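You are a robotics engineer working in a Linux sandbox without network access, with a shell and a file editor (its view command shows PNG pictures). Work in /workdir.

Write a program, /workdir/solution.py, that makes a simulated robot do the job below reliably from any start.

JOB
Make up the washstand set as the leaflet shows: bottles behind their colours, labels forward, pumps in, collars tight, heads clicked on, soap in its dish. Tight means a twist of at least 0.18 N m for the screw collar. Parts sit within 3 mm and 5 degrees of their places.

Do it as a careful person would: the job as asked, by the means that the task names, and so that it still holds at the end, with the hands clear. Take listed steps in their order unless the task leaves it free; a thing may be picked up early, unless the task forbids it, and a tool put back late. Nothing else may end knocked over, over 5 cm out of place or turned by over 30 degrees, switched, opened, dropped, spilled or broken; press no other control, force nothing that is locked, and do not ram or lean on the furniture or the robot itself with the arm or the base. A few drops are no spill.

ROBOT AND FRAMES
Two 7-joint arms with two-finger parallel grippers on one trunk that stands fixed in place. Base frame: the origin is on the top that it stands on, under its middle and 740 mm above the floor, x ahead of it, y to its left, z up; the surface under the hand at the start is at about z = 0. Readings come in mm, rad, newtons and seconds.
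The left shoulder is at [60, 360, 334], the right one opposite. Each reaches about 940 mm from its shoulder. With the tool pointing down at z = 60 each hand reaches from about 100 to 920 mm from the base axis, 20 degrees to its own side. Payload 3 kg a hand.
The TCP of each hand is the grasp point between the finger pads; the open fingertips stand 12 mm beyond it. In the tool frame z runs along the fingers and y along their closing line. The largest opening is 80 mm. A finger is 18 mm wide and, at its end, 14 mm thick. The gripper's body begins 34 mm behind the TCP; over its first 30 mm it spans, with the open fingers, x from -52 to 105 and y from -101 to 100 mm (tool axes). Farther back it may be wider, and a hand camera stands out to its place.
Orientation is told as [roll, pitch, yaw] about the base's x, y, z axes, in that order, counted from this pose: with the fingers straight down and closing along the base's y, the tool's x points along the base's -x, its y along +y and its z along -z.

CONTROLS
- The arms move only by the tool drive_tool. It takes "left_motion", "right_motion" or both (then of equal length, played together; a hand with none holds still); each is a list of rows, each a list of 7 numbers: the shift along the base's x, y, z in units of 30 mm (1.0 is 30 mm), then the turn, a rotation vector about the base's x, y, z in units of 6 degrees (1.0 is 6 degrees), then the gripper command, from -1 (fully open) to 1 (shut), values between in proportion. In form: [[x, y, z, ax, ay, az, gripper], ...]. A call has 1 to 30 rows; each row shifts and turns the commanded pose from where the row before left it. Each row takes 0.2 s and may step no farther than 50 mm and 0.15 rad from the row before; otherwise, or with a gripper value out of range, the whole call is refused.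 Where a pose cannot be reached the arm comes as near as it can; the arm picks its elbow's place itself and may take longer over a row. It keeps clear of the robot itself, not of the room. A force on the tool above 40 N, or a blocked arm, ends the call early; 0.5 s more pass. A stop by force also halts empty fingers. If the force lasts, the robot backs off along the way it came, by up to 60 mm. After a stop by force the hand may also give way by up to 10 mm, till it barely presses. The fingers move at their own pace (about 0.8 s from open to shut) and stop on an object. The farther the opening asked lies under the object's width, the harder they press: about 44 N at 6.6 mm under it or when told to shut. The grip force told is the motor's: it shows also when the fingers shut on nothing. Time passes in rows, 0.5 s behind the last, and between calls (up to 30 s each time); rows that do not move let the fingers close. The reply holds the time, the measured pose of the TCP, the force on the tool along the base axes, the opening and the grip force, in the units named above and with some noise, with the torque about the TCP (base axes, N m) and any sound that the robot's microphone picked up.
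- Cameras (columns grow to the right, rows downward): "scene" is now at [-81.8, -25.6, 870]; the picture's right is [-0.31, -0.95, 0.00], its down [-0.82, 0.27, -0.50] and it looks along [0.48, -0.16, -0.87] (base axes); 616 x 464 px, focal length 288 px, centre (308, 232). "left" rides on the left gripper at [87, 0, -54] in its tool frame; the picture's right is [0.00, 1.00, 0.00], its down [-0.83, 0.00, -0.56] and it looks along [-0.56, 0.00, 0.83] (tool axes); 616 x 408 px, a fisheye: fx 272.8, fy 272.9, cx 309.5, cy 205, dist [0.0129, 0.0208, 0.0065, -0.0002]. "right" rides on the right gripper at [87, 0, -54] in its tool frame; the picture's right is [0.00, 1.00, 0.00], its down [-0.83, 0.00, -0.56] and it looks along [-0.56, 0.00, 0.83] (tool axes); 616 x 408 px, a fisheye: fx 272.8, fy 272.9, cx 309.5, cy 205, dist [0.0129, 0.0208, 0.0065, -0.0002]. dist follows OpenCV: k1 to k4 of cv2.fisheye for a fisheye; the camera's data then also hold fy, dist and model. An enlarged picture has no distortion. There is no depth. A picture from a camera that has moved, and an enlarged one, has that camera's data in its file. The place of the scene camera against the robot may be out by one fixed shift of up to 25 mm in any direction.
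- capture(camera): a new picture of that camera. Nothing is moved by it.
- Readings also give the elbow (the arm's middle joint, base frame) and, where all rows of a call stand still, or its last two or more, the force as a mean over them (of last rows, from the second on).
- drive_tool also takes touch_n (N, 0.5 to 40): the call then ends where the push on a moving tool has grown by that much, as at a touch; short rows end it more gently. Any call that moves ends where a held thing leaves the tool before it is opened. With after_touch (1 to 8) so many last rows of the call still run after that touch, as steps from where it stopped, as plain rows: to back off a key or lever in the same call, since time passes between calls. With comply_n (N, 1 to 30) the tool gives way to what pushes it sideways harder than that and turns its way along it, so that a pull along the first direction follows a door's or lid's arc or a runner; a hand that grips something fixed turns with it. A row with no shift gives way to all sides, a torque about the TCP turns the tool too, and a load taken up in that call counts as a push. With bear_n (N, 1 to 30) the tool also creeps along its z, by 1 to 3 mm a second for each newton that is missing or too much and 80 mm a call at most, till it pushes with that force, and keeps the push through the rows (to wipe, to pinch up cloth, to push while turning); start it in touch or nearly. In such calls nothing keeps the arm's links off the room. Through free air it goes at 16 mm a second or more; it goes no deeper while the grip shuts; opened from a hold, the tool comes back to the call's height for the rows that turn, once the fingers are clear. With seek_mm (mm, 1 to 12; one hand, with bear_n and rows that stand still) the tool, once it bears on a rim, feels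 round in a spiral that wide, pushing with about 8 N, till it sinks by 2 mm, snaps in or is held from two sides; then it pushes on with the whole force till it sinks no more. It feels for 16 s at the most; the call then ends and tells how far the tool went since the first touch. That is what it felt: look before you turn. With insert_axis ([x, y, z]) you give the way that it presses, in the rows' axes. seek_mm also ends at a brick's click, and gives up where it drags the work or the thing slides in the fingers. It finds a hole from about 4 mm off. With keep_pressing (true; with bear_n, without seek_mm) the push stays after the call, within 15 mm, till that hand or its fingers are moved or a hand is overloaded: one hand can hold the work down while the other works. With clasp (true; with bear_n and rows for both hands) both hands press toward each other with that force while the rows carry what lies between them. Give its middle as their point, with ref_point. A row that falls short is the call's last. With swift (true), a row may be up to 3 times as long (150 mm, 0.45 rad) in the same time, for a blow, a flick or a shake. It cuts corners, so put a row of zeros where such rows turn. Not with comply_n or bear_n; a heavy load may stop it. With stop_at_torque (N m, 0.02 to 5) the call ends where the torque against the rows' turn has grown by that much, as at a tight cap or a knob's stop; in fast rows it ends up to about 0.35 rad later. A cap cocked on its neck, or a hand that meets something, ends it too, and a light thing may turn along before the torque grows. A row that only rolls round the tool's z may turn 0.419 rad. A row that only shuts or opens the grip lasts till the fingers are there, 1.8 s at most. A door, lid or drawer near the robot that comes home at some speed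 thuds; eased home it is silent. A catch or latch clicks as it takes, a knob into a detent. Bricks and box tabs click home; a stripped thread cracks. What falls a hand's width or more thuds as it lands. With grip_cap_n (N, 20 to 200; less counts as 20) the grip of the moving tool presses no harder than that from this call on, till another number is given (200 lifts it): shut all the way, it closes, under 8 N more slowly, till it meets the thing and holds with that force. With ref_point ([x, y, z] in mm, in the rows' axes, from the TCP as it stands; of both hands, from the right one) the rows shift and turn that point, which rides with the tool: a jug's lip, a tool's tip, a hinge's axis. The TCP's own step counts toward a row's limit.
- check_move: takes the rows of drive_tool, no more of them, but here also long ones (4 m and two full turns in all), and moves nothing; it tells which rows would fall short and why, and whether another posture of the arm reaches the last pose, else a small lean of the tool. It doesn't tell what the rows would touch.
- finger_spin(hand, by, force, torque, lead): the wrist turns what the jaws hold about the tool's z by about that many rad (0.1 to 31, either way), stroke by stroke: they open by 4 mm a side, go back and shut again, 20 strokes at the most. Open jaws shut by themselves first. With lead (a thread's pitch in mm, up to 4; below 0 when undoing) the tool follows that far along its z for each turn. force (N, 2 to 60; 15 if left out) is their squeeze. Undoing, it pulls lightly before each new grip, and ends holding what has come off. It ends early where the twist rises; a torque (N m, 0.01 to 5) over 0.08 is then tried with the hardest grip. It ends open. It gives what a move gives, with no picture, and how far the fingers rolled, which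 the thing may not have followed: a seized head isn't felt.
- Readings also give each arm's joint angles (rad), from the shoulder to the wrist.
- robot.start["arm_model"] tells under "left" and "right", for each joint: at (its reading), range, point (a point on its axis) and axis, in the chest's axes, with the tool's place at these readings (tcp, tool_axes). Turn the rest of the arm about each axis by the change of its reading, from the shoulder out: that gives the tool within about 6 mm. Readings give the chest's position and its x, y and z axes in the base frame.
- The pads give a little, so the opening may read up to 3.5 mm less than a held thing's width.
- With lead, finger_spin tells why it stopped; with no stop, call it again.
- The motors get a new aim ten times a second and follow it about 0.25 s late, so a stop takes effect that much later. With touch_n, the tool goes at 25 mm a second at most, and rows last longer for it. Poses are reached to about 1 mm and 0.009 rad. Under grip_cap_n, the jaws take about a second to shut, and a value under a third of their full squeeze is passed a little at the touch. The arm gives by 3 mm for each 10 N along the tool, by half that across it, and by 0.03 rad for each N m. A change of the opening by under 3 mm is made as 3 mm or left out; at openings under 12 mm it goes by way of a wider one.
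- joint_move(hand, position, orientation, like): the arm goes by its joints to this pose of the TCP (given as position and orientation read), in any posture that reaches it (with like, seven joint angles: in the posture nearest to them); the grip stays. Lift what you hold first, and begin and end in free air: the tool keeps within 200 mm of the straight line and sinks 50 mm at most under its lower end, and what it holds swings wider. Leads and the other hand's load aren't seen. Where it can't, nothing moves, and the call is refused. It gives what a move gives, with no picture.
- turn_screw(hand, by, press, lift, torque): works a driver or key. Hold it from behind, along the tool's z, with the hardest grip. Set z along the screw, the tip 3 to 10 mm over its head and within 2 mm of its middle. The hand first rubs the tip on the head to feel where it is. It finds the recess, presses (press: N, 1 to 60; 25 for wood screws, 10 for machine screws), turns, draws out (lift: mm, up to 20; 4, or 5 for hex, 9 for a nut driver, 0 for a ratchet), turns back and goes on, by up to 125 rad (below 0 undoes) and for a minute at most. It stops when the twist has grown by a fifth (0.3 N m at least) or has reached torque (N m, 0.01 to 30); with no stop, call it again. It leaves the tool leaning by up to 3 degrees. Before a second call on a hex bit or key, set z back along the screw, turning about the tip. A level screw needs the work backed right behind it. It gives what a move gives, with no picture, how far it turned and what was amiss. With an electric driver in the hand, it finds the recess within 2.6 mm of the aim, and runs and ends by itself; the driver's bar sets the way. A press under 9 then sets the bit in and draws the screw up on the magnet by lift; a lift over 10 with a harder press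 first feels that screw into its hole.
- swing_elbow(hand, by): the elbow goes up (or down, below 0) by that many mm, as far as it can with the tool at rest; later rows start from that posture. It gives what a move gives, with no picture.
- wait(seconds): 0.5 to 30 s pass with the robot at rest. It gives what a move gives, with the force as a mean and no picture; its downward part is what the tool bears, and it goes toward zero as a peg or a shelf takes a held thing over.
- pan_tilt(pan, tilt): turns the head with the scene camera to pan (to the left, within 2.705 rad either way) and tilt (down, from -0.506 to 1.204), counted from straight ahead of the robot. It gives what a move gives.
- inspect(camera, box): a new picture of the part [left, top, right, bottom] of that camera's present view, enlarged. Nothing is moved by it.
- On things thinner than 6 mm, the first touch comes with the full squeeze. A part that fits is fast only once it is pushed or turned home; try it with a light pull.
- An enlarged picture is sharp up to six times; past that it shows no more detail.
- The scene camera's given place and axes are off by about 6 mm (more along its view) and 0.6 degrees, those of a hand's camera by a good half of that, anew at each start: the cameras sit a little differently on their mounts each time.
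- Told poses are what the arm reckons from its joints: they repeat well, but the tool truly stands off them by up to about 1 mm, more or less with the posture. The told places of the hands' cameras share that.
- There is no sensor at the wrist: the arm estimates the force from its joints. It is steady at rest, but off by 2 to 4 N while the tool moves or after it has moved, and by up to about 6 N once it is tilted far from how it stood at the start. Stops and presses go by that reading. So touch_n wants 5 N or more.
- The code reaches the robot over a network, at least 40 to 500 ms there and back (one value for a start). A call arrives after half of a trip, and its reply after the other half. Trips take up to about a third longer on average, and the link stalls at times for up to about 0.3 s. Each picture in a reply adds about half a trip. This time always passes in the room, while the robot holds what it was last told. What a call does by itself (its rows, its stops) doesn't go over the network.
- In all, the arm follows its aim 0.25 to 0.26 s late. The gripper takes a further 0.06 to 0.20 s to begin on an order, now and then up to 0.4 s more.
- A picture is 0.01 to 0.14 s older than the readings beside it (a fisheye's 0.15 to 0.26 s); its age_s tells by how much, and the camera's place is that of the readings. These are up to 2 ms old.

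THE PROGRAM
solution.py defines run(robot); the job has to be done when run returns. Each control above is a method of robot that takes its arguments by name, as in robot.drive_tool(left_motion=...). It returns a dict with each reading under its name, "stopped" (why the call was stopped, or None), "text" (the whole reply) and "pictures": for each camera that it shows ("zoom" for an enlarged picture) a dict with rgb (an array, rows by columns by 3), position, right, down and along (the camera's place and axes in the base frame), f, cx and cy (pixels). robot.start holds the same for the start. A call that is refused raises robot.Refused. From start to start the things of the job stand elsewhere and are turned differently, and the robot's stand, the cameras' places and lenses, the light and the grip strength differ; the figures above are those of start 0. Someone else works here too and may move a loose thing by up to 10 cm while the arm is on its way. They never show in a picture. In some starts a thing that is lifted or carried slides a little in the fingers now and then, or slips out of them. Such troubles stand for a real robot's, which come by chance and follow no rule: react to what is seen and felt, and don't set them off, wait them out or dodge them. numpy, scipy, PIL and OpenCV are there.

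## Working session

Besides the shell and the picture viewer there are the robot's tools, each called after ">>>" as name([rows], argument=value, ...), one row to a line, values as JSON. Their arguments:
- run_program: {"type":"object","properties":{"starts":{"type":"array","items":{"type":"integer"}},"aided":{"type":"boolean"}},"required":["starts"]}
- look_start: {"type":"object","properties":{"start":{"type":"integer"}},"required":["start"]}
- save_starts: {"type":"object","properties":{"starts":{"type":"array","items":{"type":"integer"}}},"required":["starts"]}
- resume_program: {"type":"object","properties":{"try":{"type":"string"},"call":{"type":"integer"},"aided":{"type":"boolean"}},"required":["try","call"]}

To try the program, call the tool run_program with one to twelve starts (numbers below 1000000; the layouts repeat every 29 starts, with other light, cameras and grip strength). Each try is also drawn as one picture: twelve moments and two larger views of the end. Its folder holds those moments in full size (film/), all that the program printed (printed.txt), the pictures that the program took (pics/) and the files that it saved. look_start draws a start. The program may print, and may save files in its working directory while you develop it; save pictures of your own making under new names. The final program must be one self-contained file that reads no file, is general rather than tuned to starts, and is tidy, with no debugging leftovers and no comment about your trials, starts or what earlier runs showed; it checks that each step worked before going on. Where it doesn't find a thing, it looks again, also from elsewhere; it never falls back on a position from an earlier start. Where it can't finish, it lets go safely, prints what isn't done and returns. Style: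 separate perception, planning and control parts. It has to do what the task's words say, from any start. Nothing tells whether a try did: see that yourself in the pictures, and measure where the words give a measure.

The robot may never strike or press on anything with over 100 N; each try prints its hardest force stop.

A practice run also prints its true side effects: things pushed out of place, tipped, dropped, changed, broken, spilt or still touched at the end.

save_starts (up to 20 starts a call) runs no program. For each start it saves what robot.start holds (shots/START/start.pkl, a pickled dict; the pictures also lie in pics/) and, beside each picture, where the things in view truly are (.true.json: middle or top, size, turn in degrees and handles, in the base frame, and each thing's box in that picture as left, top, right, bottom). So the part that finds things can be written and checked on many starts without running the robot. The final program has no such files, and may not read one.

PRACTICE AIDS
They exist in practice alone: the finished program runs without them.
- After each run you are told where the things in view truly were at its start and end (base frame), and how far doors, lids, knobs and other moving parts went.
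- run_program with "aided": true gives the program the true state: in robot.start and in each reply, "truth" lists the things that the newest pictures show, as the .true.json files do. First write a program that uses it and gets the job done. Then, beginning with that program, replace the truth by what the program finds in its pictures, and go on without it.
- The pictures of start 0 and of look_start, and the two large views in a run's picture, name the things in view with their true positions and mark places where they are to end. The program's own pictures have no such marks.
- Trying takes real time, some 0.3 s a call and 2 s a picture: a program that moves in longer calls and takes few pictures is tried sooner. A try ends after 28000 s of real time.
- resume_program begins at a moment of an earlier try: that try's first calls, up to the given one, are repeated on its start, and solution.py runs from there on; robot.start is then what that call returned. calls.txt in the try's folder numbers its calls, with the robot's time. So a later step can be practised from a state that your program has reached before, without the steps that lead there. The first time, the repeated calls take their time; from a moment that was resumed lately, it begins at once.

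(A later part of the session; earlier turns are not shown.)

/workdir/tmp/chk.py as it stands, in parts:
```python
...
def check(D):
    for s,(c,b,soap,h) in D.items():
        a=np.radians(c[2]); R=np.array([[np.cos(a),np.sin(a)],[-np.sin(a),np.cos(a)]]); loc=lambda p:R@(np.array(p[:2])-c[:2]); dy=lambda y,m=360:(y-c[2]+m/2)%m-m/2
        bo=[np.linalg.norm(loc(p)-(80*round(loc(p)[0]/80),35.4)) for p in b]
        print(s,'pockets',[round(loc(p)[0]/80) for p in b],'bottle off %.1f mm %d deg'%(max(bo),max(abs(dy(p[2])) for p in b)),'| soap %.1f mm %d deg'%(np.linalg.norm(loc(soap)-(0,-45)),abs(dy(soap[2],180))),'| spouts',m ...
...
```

>>> run_program(starts=[210,211,212,213,214,215,216,217,218,219])

```text
start 210: the program ran to its end; ended at 1119 s after 637 calls; force stops 0; side effects: none; picture: runs/051_start210/film.png
truly, at the start (base frame, mm): cement caddy middle [341.0, -159.0, 18.0], turned -139.0 degrees; yellow pump bottle middle [273.0, 32.0, 57.0], turned -23.0 degrees; pump insert middle [572.0, -248.0, 89.0], turned -52.0 degrees; green pump bottle middle [68.0, -128.0, 57.0], turned -15.0 degrees; pump insert middle [609.0, -295.0, 89.0], turned -52.0 degrees; purple pump bottle middle [217.0, -80.0, 57.0], turned -44.0 degrees; pump insert middle [646.0, -342.0, 89.0], turned -52.0 degrees; pink soap cake middle [419.0, -320.0, 12.0], turned 55.0 degrees; screw collar middle [379.0, -412.0, 9.0], turned -44.0 degrees; pump head middle [534.0, -399.0, 20.0], turned 135.0 degrees; screw collar middle [479.0, -355.0, 9.0], turned -6.0 degrees; pump head middle [577.0, -443.0, 20.0], turned 135.0 degrees; screw collar middle [415.0, -525.0, 9.0], turned -53.0 degrees; pump head middle [621.0, -487.0, 20.0], turned 135.0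 degrees; washstand set leaflet middle [588.0, 50.0, 133.0], turned -41.0 degrees; peg board middle [569.0, -451.0, 8.0], turned -45.0 degrees
truly, at the end (base frame, mm): cement caddy middle [341.0, -160.0, 18.0], turned -139.0 degrees; yellow pump bottle middle [424.0, -133.0, 69.0], turned -139.0 degrees; pump insert middle [364.0, -185.0, 89.0], turned -144.0 degrees; green pump bottle middle [364.0, -185.0, 69.0], turned -139.0 degrees; pump insert middle [425.0, -132.0, 89.0], turned -110.0 degrees; purple pump bottle middle [305.0, -238.0, 69.0], turned -140.0 degrees; pump insert middle [305.0, -238.0, 89.0], turned -35.0 degrees; pink soap cake middle [311.0, -126.0, 24.0], turned -138.0 degrees; screw collar middle [424.0, -133.0, 121.0], turned -15.0 degrees; pump head middle [417.0, -123.0, 159.0], turned -139.0 degrees; screw collar middle [305.0, -238.0, 121.0], turned 5.0 degrees; pump head middle [356.0, -176.0, 159.0], turned -139.0 degrees; screw collar middle [364.0, -185.0, 121.0], turned 23.0 degrees; pump head middle [297.0, -229.0, 159.0], turned -139.0 degrees; washstand set leaflet middle [588.0, 50.0, 133.0], turned -41.0 degrees; pump stand middle [609.0, -295.0, 62.0], turned -51.0 degrees
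The washstand set is made up.

start 211: the program ran to its end; ended at 1341 s after 691 calls; force stops 0; side effects: none; picture: runs/051_start211/film.png
truly, at the start (base frame, mm): cement caddy middle [399.0, -265.0, 18.0], turned 134.0 degrees; yellow pump bottle middle [165.0, 41.0, 57.0], turned -137.0 degrees; pump insert middle [642.0, -301.0, 89.0], turned -51.0 degrees; green pump bottle middle [189.0, -133.0, 57.0], turned 73.0 degrees; pump insert middle [680.0, -348.0, 89.0], turned -51.0 degrees; purple pump bottle middle [301.0, -38.0, 57.0], turned 81.0 degrees; pump insert middle [718.0, -394.0, 89.0], turned -51.0 degrees; pink soap cake middle [264.0, -430.0, 12.0], turned 133.0 degrees; screw collar middle [421.0, -468.0, 9.0], turned -28.0 degrees; pump head middle [556.0, -377.0, 20.0], turned 136.0 degrees; screw collar middle [475.0, -447.0, 9.0], turned -45.0 degrees; pump head middle [600.0, -420.0, 20.0], turned 136.0 degrees; screw collar middle [397.0, -523.0, 9.0], turned -52.0 degrees; pump head middle [560.0, -553.0, 12.0], turned -51.0 degrees; washstand set leaflet middle [519.0, 35.0, 133.0], turned -28.0 degrees; peg board middle [592.0, -428.0, 8.0], turned -44.0 degrees
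truly, at the end (base frame, mm): cement caddy middle [399.0, -265.0, 18.0], turned 134.0 degrees; yellow pump bottle middle [431.0, -346.0, 69.0], turned 134.0 degrees; pump insert middle [430.0, -345.0, 89.0], turned -99.0 degrees; green pump bottle middle [374.0, -290.0, 69.0], turned 134.0 degrees; pump insert middle [319.0, -232.0, 89.0], turned 16.0 degrees; purple pump bottle middle [319.0, -232.0, 69.0], turned 134.0 degrees; pump insert middle [374.0, -290.0, 89.0], turned 44.0 degrees; pink soap cake middle [431.0, -233.0, 24.0], turned 134.0 degrees; screw collar middle [374.0, -290.0, 121.0], turned 169.0 degrees; pump head middle [439.0, -337.0, 159.0], turned 135.0 degrees; screw collar middle [319.0, -232.0, 121.0], turned -179.0 degrees; pump head middle [382.0, -281.0, 159.0], turned 135.0 degrees; screw collar middle [431.0, -346.0, 121.0], turned -25.0 degrees; pump head middle [327.0, -224.0, 159.0], turned 134.0 degrees; washstand set leaflet middle [519.0, 35.0, 133.0], turned -28.0 degrees; pump stand middle [680.0, -348.0, 62.0], turned -51.0 degrees
Mishap: the hand did not get down to the green bottle.
Mishap: the hand did not get down to the green bottle.
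The washstand set is made up.

start 212: the program ran to its end; ended at 1104 s after 590 calls; force stops 0; side effects: none; picture: runs/051_start212/film.png
truly, at the start (base frame, mm): cement caddy middle [426.0, -170.0, 18.0], turned 45.0 degrees; yellow pump bottle middle [284.0, 53.0, 57.0], turned -33.0 degrees; pump insert middle [607.0, -298.0, 89.0], turned -51.0 degrees; green pump bottle middle [121.0, -74.0, 57.0], turned 163.0 degrees; pump insert middle [645.0, -345.0, 89.0], turned -51.0 degrees; purple pump bottle middle [270.0, -108.0, 57.0], turned 31.0 degrees; pump insert middle [683.0, -391.0, 89.0], turned -51.0 degrees; pink soap cake middle [206.0, -207.0, 12.0], turned 143.0 degrees; screw collar middle [379.0, -388.0, 9.0], turned -41.0 degrees; pump head middle [536.0, -396.0, 20.0], turned 139.0 degrees; screw collar middle [435.0, -417.0, 9.0], turned -62.0 degrees; pump head middle [583.0, -437.0, 20.0], turned 139.0 degrees; screw collar middle [528.0, -493.0, 9.0], turned -156.0 degrees; pump head middle [629.0, -478.0, 20.0], turned 139.0 degrees; washstand set leaflet middle [582.0, 26.0, 133.0], turned -48.0 degrees; pump stand middle [645.0, -345.0, 62.0], turned -51.0 degrees
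truly, at the end (base frame, mm): cement caddy middle [426.0, -169.0, 18.0], turned 45.0 degrees; yellow pump bottle middle [345.0, -202.0, 69.0], turned 45.0 degrees; pump insert middle [458.0, -89.0, 89.0], turned 157.0 degrees; green pump bottle middle [402.0, -145.0, 69.0], turned 45.0 degrees; pump insert middle [345.0, -202.0, 89.0], turned 75.0 degrees; purple pump bottle middle [458.0, -88.0, 69.0], turned 45.0 degrees; pump insert middle [402.0, -145.0, 89.0], turned 44.0 degrees; pink soap cake middle [458.0, -202.0, 24.0], turned 45.0 degrees; screw collar middle [345.0, -202.0, 121.0], turned 8.0 degrees; pump head middle [410.0, -154.0, 159.0], turned 45.0 degrees; screw collar middle [458.0, -88.0, 121.0], turned 107.0 degrees; pump head middle [466.0, -97.0, 159.0], turned 45.0 degrees; screw collar middle [402.0, -145.0, 121.0], turned -47.0 degrees; pump head middle [353.0, -210.0, 159.0], turned 45.0 degrees; pump stand middle [645.0, -345.0, 62.0], turned -51.0 degrees; washstand set leaflet middle [582.0, 26.0, 133.0], turned -48.0 degrees
The washstand set is made up.

start 213: the program ran to its end; ended at 1135 s after 595 calls; force stops 0; side effects: none; picture: runs/051_start213/film.png
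truly, at the start (base frame, mm): cement caddy middle [416.0, -190.0, 18.0], turned 118.0 degrees; yellow pump bottle middle [225.0, 85.0, 57.0], turned -67.0 degrees; pump insert middle [623.0, -310.0, 89.0], turned -37.0 degrees; green pump bottle middle [118.0, -81.0, 57.0], turned -42.0 degrees; pump insert middle [671.0, -347.0, 89.0], turned -37.0 degrees; purple pump bottle middle [237.0, -108.0, 57.0], turned -58.0 degrees; pump insert middle [719.0, -383.0, 89.0], turned -37.0 degrees; pink soap cake middle [299.0, -308.0, 12.0], turned 86.0 degrees; screw collar middle [295.0, -435.0, 9.0], turned -83.0 degrees; pump head middle [525.0, -365.0, 20.0], turned 140.0 degrees; screw collar middle [486.0, -523.0, 9.0], turned -66.0 degrees; pump head middle [573.0, -405.0, 20.0], turned 140.0 degrees; screw collar middle [440.0, -578.0, 9.0], turned -27.0 degrees; pump head middle [637.0, -453.0, 20.0], turned 143.0 degrees; washstand set leaflet middle [502.0, 90.0, 133.0], turned -48.0 degrees; peg board middle [566.0, -414.0, 8.0], turned -40.0 degrees
truly, at the end (base frame, mm): cement caddy middle [416.0, -190.0, 18.0], turned 118.0 degrees; yellow pump bottle middle [423.0, -277.0, 69.0], turned 118.0 degrees; pump insert middle [348.0, -135.0, 89.0], turned -138.0 degrees; green pump bottle middle [385.0, -207.0, 69.0], turned 117.0 degrees; pump insert middle [423.0, -277.0, 89.0], turned 74.0 degrees; purple pump bottle middle [348.0, -136.0, 69.0], turned 118.0 degrees; pump insert middle [385.0, -207.0, 89.0], turned 68.0 degrees; pink soap cake middle [456.0, -169.0, 24.0], turned -62.0 degrees; screw collar middle [423.0, -277.0, 121.0], turned 7.0 degrees; pump head middle [433.0, -272.0, 159.0], turned 118.0 degrees; screw collar middle [385.0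, -207.0, 121.0], turned 100.0 degrees; pump head middle [358.0, -130.0, 159.0], turned 118.0 degrees; screw collar middle [348.0, -136.0, 121.0], turned -147.0 degrees; pump head middle [395.0, -201.0, 159.0], turned 118.0 degrees; pump stand middle [671.0, -347.0, 62.0], turned -37.0 degrees; peg board middle [565.0, -414.0, 8.0], turned -40.0 degrees
The washstand set is made up.

start 214: the program ran to its end; ended at 1107 s after 625 calls; force stops 0; side effects: none; picture: runs/051_start214/film.png
truly, at the start (base frame, mm): cement caddy middle [426.0, -185.0, 18.0], turned -163.0 degrees; yellow pump bottle middle [211.0, 87.0, 57.0], turned 96.0 degrees; pump insert middle [629.0, -288.0, 89.0], turned -39.0 degrees; green pump bottle middle [48.0, -100.0, 57.0], turned -18.0 degrees; pump insert middle [676.0, -326.0, 89.0], turned -39.0 degrees; purple pump bottle middle [299.0, -48.0, 57.0], turned 87.0 degrees; pump insert middle [722.0, -364.0, 89.0], turned -39.0 degrees; pink soap cake middle [294.0, -328.0, 12.0], turned -66.0 degrees; screw collar middle [461.0, -436.0, 9.0], turned -31.0 degrees; pump head middle [596.0, -382.0, 20.0], turned 117.0 degrees; screw collar middle [497.0, -538.0, 9.0], turned -18.0 degrees; pump head middle [624.0, -437.0, 20.0], turned 117.0 degrees; screw collar middle [467.0, -608.0, 9.0], turned -53.0 degrees; pump head middle [653.0, -492.0, 20.0], turned 117.0 degrees; washstand set leaflet middle [586.0, 38.0, 133.0], turned -41.0 degrees; peg board middle [614.0, -442.0, 8.0], turned -63.0 degrees
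truly, at the end (base frame, mm): cement caddy middle [426.0, -185.0, 18.0], turned -163.0 degrees; yellow pump bottle middle [513.0, -196.0, 69.0], turned -165.0 degrees; pump insert middle [512.0, -195.0, 89.0], turned -139.0 degrees; green pump bottle middle [437.0, -218.0, 69.0], turned -164.0 degrees; pump insert middle [437.0, -219.0, 89.0], turned -71.0 degrees; purple pump bottle middle [360.0, -241.0, 69.0], turned -164.0 degrees; pump insert middle [360.0, -241.0, 89.0], turned 144.0 degrees; pink soap cake middle [414.0, -142.0, 24.0], turned 17.0 degrees; screw collar middle [513.0, -196.0, 121.0], turned -149.0 degrees; pump head middle [509.0, -184.0, 159.0], turned -164.0 degrees; screw collar middle [437.0, -218.0, 121.0], turned -133.0 degrees; pump head middle [433.0, -208.0, 159.0], turned -163.0 degrees; screw collar middle [360.0, -241.0, 121.0], turned 52.0 degrees; pump head middle [357.0, -229.0, 159.0], turned -163.0 degrees; washstand set leaflet middle [586.0, 38.0, 133.0], turned -41.0 degrees; pump stand middle [676.0, -326.0, 62.0], turned -39.0 degrees
The washstand set is made up.

start 215: the program ran to its end; ended at 1301 s after 848 calls; force stops 0; side effects: none; picture: runs/051_start215/film.png
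truly, at the start (base frame, mm): cement caddy middle [329.0, -250.0, 18.0], turned 73.0 degrees; yellow pump bottle middle [425.0, 106.0, 57.0], turned -9.0 degrees; pump insert middle [438.0, -499.0, 89.0], turned -90.0 degrees; green pump bottle middle [258.0, 64.0, 57.0], turned -119.0 degrees; pump insert middle [438.0, -559.0, 89.0], turned -90.0 degrees; purple pump bottle middle [350.0, -51.0, 57.0], turned 82.0 degrees; pump insert middle [438.0, -619.0, 89.0], turned -90.0 degrees; pink soap cake middle [17.0, -166.0, 12.0], turned 89.0 degrees; screw collar middle [173.0, -395.0, 9.0], turned -105.0 degrees; pump head middle [305.0, -505.0, 20.0], turned 88.0 degrees; screw collar middle [144.0, -521.0, 9.0], turned -95.0 degrees; pump head middle [302.0, -567.0, 20.0], turned 88.0 degrees; pump head middle [300.0, -629.0, 20.0], turned 88.0 degrees; washstand set leaflet middle [599.0, -185.0, 133.0], turned -94.0 degrees; pump stand middle [438.0, -559.0, 62.0], turned -90.0 degrees; peg board middle [291.0, -566.0, 8.0], turned -92.0 degrees
truly, at the end (base frame, mm): cement caddy middle [329.0, -250.0, 18.0], turned 73.0 degrees; yellow pump bottle middle [273.0, -317.0, 69.0], turned 73.0 degrees; pump insert middle [320.0, -164.0, 89.0], turned -14.0 degrees; green pump bottle middle [296.0, -240.0, 69.0], turned 73.0 degrees; pump insert middle [297.0, -240.0, 89.0], turned -15.0 degrees; purple pump bottle middle [319.0, -164.0, 69.0], turned 73.0 degrees; pump insert middle [273.0, -317.0, 89.0], turned -46.0 degrees; pink soap cake middle [372.0, -262.0, 24.0], turned -107.0 degrees; screw collar middle [296.0, -240.0, 121.0], turned 28.0 degrees; pump head middle [284.0, -321.0, 159.0], turned 72.0 degrees; screw collar middle [319.0, -164.0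, 121.0], turned -70.0 degrees; pump head middle [308.0, -244.0, 159.0], turned 73.0 degrees; screw collar middle [273.0, -317.0, 121.0], turned 110.0 degrees; pump head middle [331.0, -167.0, 159.0], turned 73.0 degrees; washstand set leaflet middle [599.0, -185.0, 133.0], turned -94.0 degrees; pump stand middle [438.0, -559.0, 62.0], turned -90.0 degrees
The washstand set is made up.

start 216: the program ran to its end; ended at 1135 s after 703 calls; force stops 0; side effects: none; picture: runs/051_start216/film.png
truly, at the start (base frame, mm): cement caddy middle [358.0, -259.0, 18.0], turned 91.0 degrees; yellow pump bottle middle [377.0, 66.0, 57.0], turned -62.0 degrees; pump insert middle [406.0, -467.0, 89.0], turned -73.0 degrees; green pump bottle middle [201.0, 4.0, 57.0], turned -114.0 degrees; pump insert middle [424.0, -524.0, 89.0], turned -73.0 degrees; purple pump bottle middle [324.0, -42.0, 57.0], turned 123.0 degrees; pump insert middle [441.0, -581.0, 89.0], turned -73.0 degrees; pink soap cake middle [202.0, -177.0, 12.0], turned 94.0 degrees; screw collar middle [198.0, -373.0, 9.0], turned -122.0 degrees; pump head middle [299.0, -475.0, 20.0], turned 95.0 degrees; screw collar middle [178.0, -465.0, 9.0], turned -68.0 degrees; pump head middle [298.0, -540.0, 20.0], turned -55.0 degrees; screw collar middle [206.0, -618.0, 9.0], turned -97.0 degrees; pump head middle [311.0, -599.0, 20.0], turned 95.0 degrees; washstand set leaflet middle [568.0, -103.0, 133.0], turned -84.0 degrees
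truly, at the end (base frame, mm): cement caddy middle [358.0, -259.0, 18.0], turned 91.0 degrees; yellow pump bottle middle [324.0, -340.0, 69.0], turned 90.0 degrees; pump insert middle [322.0, -260.0, 89.0], turned 11.0 degrees; green pump bottle middle [322.0, -260.0, 69.0], turned 91.0 degrees; pump insert middle [321.0, -180.0, 89.0], turned -168.0 degrees; purple pump bottle middle [321.0, -180.0, 69.0], turned 90.0 degrees; pump insert middle [324.0, -340.0, 89.0], turned -56.0 degrees; pink soap cake middle [402.0, -258.0, 24.0], turned -89.0 degrees; screw collar middle [324.0, -340.0, 121.0], turned 27.0 degrees; pump head middle [333.0, -180.0, 159.0], turned 91.0 degrees; screw collar middle [321.0, -180.0, 121.0], turned -136.0 degrees; pump head middle [336.0, -339.0, 159.0], turned 92.0 degrees; screw collar middle [322.0, -260.0, 121.0], turned 132.0 degrees; pump head middle [334.0, -259.0, 159.0], turned 91.0 degrees; pump stand middle [424.0, -524.0, 62.0], turned -73.0 degrees; washstand set leaflet middle [568.0, -103.0, 133.0], turned -84.0 degrees
Mishap: the collar is not where it was.
The washstand set is made up.

start 217: the program ran to its end; ended at 1166 s after 636 calls; force stops 3, the hardest at 48 N; side effects: none; picture: runs/051_start217/film.png
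truly, at the start (base frame, mm): cement caddy middle [375.0, -245.0, 18.0], turned -6.0 degrees; yellow pump bottle middle [183.0, 31.0, 57.0], turned -164.0 degrees; pump insert middle [601.0, -318.0, 89.0], turned -45.0 degrees; green pump bottle middle [123.0, -125.0, 57.0], turned -148.0 degrees; pump insert middle [644.0, -360.0, 89.0], turned -45.0 degrees; purple pump bottle middle [280.0, -67.0, 57.0], turned -67.0 degrees; pump insert middle [686.0, -403.0, 89.0], turned -45.0 degrees; pink soap cake middle [288.0, 103.0, 12.0], turned 84.0 degrees; screw collar middle [315.0, -450.0, 9.0], turned -63.0 degrees; pump head middle [534.0, -367.0, 20.0], turned 133.0 degrees; screw collar middle [480.0, -524.0, 9.0], turned -136.0 degrees; pump head middle [584.0, -418.0, 20.0], turned -177.0 degrees; screw collar middle [638.0, -555.0, 9.0], turned -39.0 degrees; pump head middle [619.0, -458.0, 20.0], turned 133.0 degrees; washstand set leaflet middle [613.0, -49.0, 133.0], turned -59.0 degrees; peg board middle [568.0, -420.0, 8.0], turned -47.0 degrees
truly, at the end (base frame, mm): cement caddy middle [375.0, -246.0, 18.0], turned -6.0 degrees; yellow pump bottle middle [299.0, -202.0, 69.0], turned -7.0 degrees; pump insert middle [457.0, -218.0, 89.0], turned -5.0 degrees; green pump bottle middle [379.0, -211.0, 69.0], turned -6.0 degrees; pump insert middle [298.0, -202.0, 89.0], turned 25.0 degrees; purple pump bottle middle [458.0, -219.0, 69.0], turned -4.0 degrees; pump insert middle [379.0, -211.0, 89.0], turned -175.0 degrees; pink soap cake middle [370.0, -291.0, 24.0], turned -6.0 degrees; screw collar middle [458.0, -219.0, 121.0], turned 117.0 degrees; pump head middle [297.0, -214.0, 159.0], turned -5.0 degrees; screw collar middle [299.0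, -202.0, 121.0], turned -77.0 degrees; pump head middle [456.0, -230.0, 159.0], turned -6.0 degrees; screw collar middle [379.0, -211.0, 121.0], turned 32.0 degrees; pump head middle [377.0, -223.0, 159.0], turned -8.0 degrees; pump stand middle [643.0, -360.0, 62.0], turned -45.0 degrees; peg board middle [575.0, -423.0, 8.0], turned -47.0 degrees
The washstand set is made up.

start 218: the program ran to its end; ended at 1508 s after 841 calls; force stops 0; side effects: none; picture: runs/051_start218/film.png
truly, at the start (base frame, mm): cement caddy middle [308.0, -279.0, 18.0], turned -4.0 degrees; yellow pump bottle middle [357.0, -59.0, 57.0], turned -71.0 degrees; pump insert middle [377.0, -481.0, 89.0], turned -84.0 degrees; green pump bottle middle [127.0, -25.0, 57.0], turned 57.0 degrees; pump insert middle [384.0, -541.0, 89.0], turned -84.0 degrees; purple pump bottle middle [251.0, -80.0, 57.0], turned -63.0 degrees; pump insert middle [390.0, -600.0, 89.0], turned -84.0 degrees; pink soap cake middle [100.0, -132.0, 12.0], turned -158.0 degrees; screw collar middle [151.0, -476.0, 9.0], turned -62.0 degrees; pump head middle [265.0, -519.0, 20.0], turned 87.0 degrees; screw collar middle [111.0, -545.0, 9.0], turned -61.0 degrees; pump head middle [261.0, -581.0, 20.0], turned 87.0 degrees; screw collar middle [178.0, -620.0, 9.0], turned -104.0 degrees; pump head middle [258.0, -643.0, 20.0], turned 87.0 degrees; washstand set leaflet middle [588.0, -304.0, 133.0], turned -95.0 degrees; peg board middle [250.0, -580.0, 8.0], turned -93.0 degrees
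truly, at the end (base frame, mm): cement caddy middle [309.0, -278.0, 18.0], turned -4.0 degrees; yellow pump bottle middle [231.0, -237.0, 69.0], turned -5.0 degrees; pump insert middle [390.0, -250.0, 89.0], turned -126.0 degrees; green pump bottle middle [311.0, -243.0, 69.0], turned -6.0 degrees; pump insert middle [311.0, -243.0, 89.0], turned -122.0 degrees; purple pump bottle middle [391.0, -250.0, 69.0], turned -5.0 degrees; pump insert middle [230.0, -237.0, 89.0], turned -72.0 degrees; pink soap cake middle [305.0, -323.0, 24.0], turned 175.0 degrees; screw collar middle [391.0, -250.0, 121.0], turned 76.0 degrees; pump head middle [390.0, -262.0, 159.0], turned -4.0 degrees; screw collar middle [311.0, -243.0, 121.0], turned 27.0 degrees; pump head middle [311.0, -255.0, 159.0], turned -4.0 degrees; screw collar middle [231.0, -237.0, 121.0], turned 14.0 degrees; pump head middle [230.0, -248.0, 159.0], turned -4.0 degrees; washstand set leaflet middle [588.0, -304.0, 133.0], turned -95.0 degrees; pump stand middle [384.0, -541.0, 62.0], turned -84.0 degrees
The washstand set is made up.

start 219: the program ran to its end; ended at 1236 s after 701 calls; force stops 0; side effects: none; picture: runs/051_start219/film.png
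truly, at the start (base frame, mm): cement caddy middle [403.0, -165.0, 18.0], turned -111.0 degrees; yellow pump bottle middle [176.0, 37.0, 57.0], turned -26.0 degrees; pump insert middle [643.0, -246.0, 89.0], turned -37.0 degrees; green pump bottle middle [128.0, -91.0, 57.0], turned -56.0 degrees; pump insert middle [691.0, -282.0, 89.0], turned -37.0 degrees; purple pump bottle middle [304.0, 19.0, 57.0], turned -157.0 degrees; pump insert middle [738.0, -319.0, 89.0], turned -37.0 degrees; pink soap cake middle [303.0, -365.0, 12.0], turned -91.0 degrees; screw collar middle [364.0, -425.0, 9.0], turned -63.0 degrees; pump head middle [550.0, -407.0, 20.0], turned 152.0 degrees; screw collar middle [447.0, -501.0, 9.0], turned -23.0 degrees; pump head middle [605.0, -436.0, 20.0], turned 152.0 degrees; screw collar middle [501.0, -568.0, 9.0], turned -66.0 degrees; pump head middle [671.0, -475.0, 20.0], turned -49.0 degrees; washstand set leaflet middle [544.0, 86.0, 133.0], turned -39.0 degrees; peg board middle [600.0, -446.0, 8.0], turned -28.0 degrees
truly, at the end (base frame, mm): cement caddy middle [403.0, -164.0, 18.0], turned -111.0 degrees; yellow pump bottle middle [464.0, -103.0, 69.0], turned -112.0 degrees; pump insert middle [464.0, -103.0, 89.0], turned 28.0 degrees; green pump bottle middle [435.0, -177.0, 69.0], turned -112.0 degrees; pump insert middle [435.0, -178.0, 89.0], turned -9.0 degrees; purple pump bottle middle [405.0, -252.0, 69.0], turned -112.0 degrees; pump insert middle [405.0, -252.0, 89.0], turned 11.0 degrees; pink soap cake middle [359.0, -148.0, 24.0], turned 69.0 degrees; screw collar middle [464.0, -103.0, 121.0], turned -96.0 degrees; pump head middle [453.0, -98.0, 159.0], turned -111.0 degrees; screw collar middle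 [435.0, -177.0, 121.0], turned -71.0 degrees; pump head middle [424.0, -174.0, 159.0], turned -111.0 degrees; screw collar middle [405.0, -252.0, 121.0], turned -128.0 degrees; pump head middle [394.0, -248.0, 159.0], turned -111.0 degrees; washstand set leaflet middle [544.0, 86.0, 133.0], turned -39.0 degrees; pump stand middle [691.0, -282.0, 62.0], turned -37.0 degrees
Mishap: the move was stopped: stopped in row 4 (right hand): the held thing left the tool; the commanded pose is now the measured one.
Mishap: the arm was stopped: stopped (right hand): the held thing left the tool; the commanded pose is now the measured one.
The washstand set is made up.
```

```bash
cd /workdir && cat > tmp/chk2.py <<'EOF'
from chk import check
check({
210:((341,-160,-139),[(424,-133,-139),(364,-185,-139),(305,-238,-140)],(311,-126,-138),(-139,-139,-139)),
211:((399,-265,134),[(431,-346,134),(374,-290,134),(319,-232,134)],(431,-233,134),(135,135,134)),
212:((426,-169,45),[(345,-202,45),(402,-145,45),(458,-88,45)],(458,-202,45),(45,45,45)),
213:((416,-190,118),[(423,-277,118),(385,-207,117),(348,-136,118)],(456,-169,-62),(118,118,118)),
214:((426,-185,-163),[(513,-196,-165),(437,-218,-164),(360,-241,-164)],(414,-142,17),(-164,-163,-163)),
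215:((329,-250,73),[(273,-317,73),(296,-240,73),(319,-164,73)],(372,-262,-107),(72,73,73)),
216:((358,-259,91),[(324,-340,90),(322,-260,91),(321,-180,90)],(402,-258,-89),(91,92,91)),
217:((375,-246,-6),[(299,-202,-7),(379,-211,-6),(458,-219,-4)],(370,-291,-6),(-5,-6,-8)),
218:((309,-278,-4),[(231,-237,-5),(311,-243,-6),(391,-250,-5)],(305,-323,175),(-4,-4,-4)),
219:((403,-164,-111),[(464,-103,-112),(435,-177,-112),(405,-252,-112)],(359,-148,69),(-111,-111,-111))})
EOF
(cd tmp && python3 chk2.py); awk 'NF>4' runs/051_start217/calls.txt | head -5 | cut -c1-200; tail -150 runs/051_start217/calls.txt | awk '{printf "%s ", ($4=="drive_tool"?"d":$4=="joint_move"?"j":$4=="inspect"?"[" $1 "]":$4)}'
```

```text
210 pockets [-1, 0, 1] bottle off 1.7 mm 1 deg | soap 0.5 mm 1 deg | spouts 0.0
211 pockets [-1, 0, 1] bottle off 2.2 mm 0 deg | soap 0.8 mm 0 deg | spouts 1.0
212 pockets [-1, 0, 1] bottle off 1.6 mm 0 deg | soap 1.2 mm 0 deg | spouts 0.0
213 pockets [-1, 0, 1] bottle off 0.8 mm 1 deg | soap 0.3 mm 0 deg | spouts 0.0
214 pockets [-1, 0, 1] bottle off 1.3 mm 2 deg | soap 1.2 mm 0 deg | spouts 1.0
215 pockets [-1, 0, 1] bottle off 1.5 mm 0 deg | soap 1.2 mm 0 deg | spouts 1.0
216 pockets [-1, 0, 1] bottle off 0.7 mm 1 deg | soap 1.0 mm 0 deg | spouts 1.0
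217 pockets [-1, 0, 1] bottle off 0.5 mm 2 deg | soap 0.4 mm 0 deg | spouts 2.0
218 pockets [-1, 0, 1] bottle off 1.8 mm 2 deg | soap 0.9 mm 1 deg | spouts 0.0
219 pockets [-1, 0, 1] bottle off 2.5 mm 1 deg | soap 2.0 mm 0 deg | spouts 0.0
d d d d d d [492] d j d d d d d d d d d d d d d d d d [511] d j j j [516] d d d d d j j j [525] d d d d d d d d d d d d [538] j j d [542] d d d d d j j j [551] d [553] d d d d d d d d d d d d d d d d d [571] j j d d d d d d [580] [581] j j j d [586] d d d d d j j j j [596] d d d d d d j j j j d [608] d j j j d d d d d d d d j j j j d [626] [627] j [629] j [631] j [633] j [635] 
```

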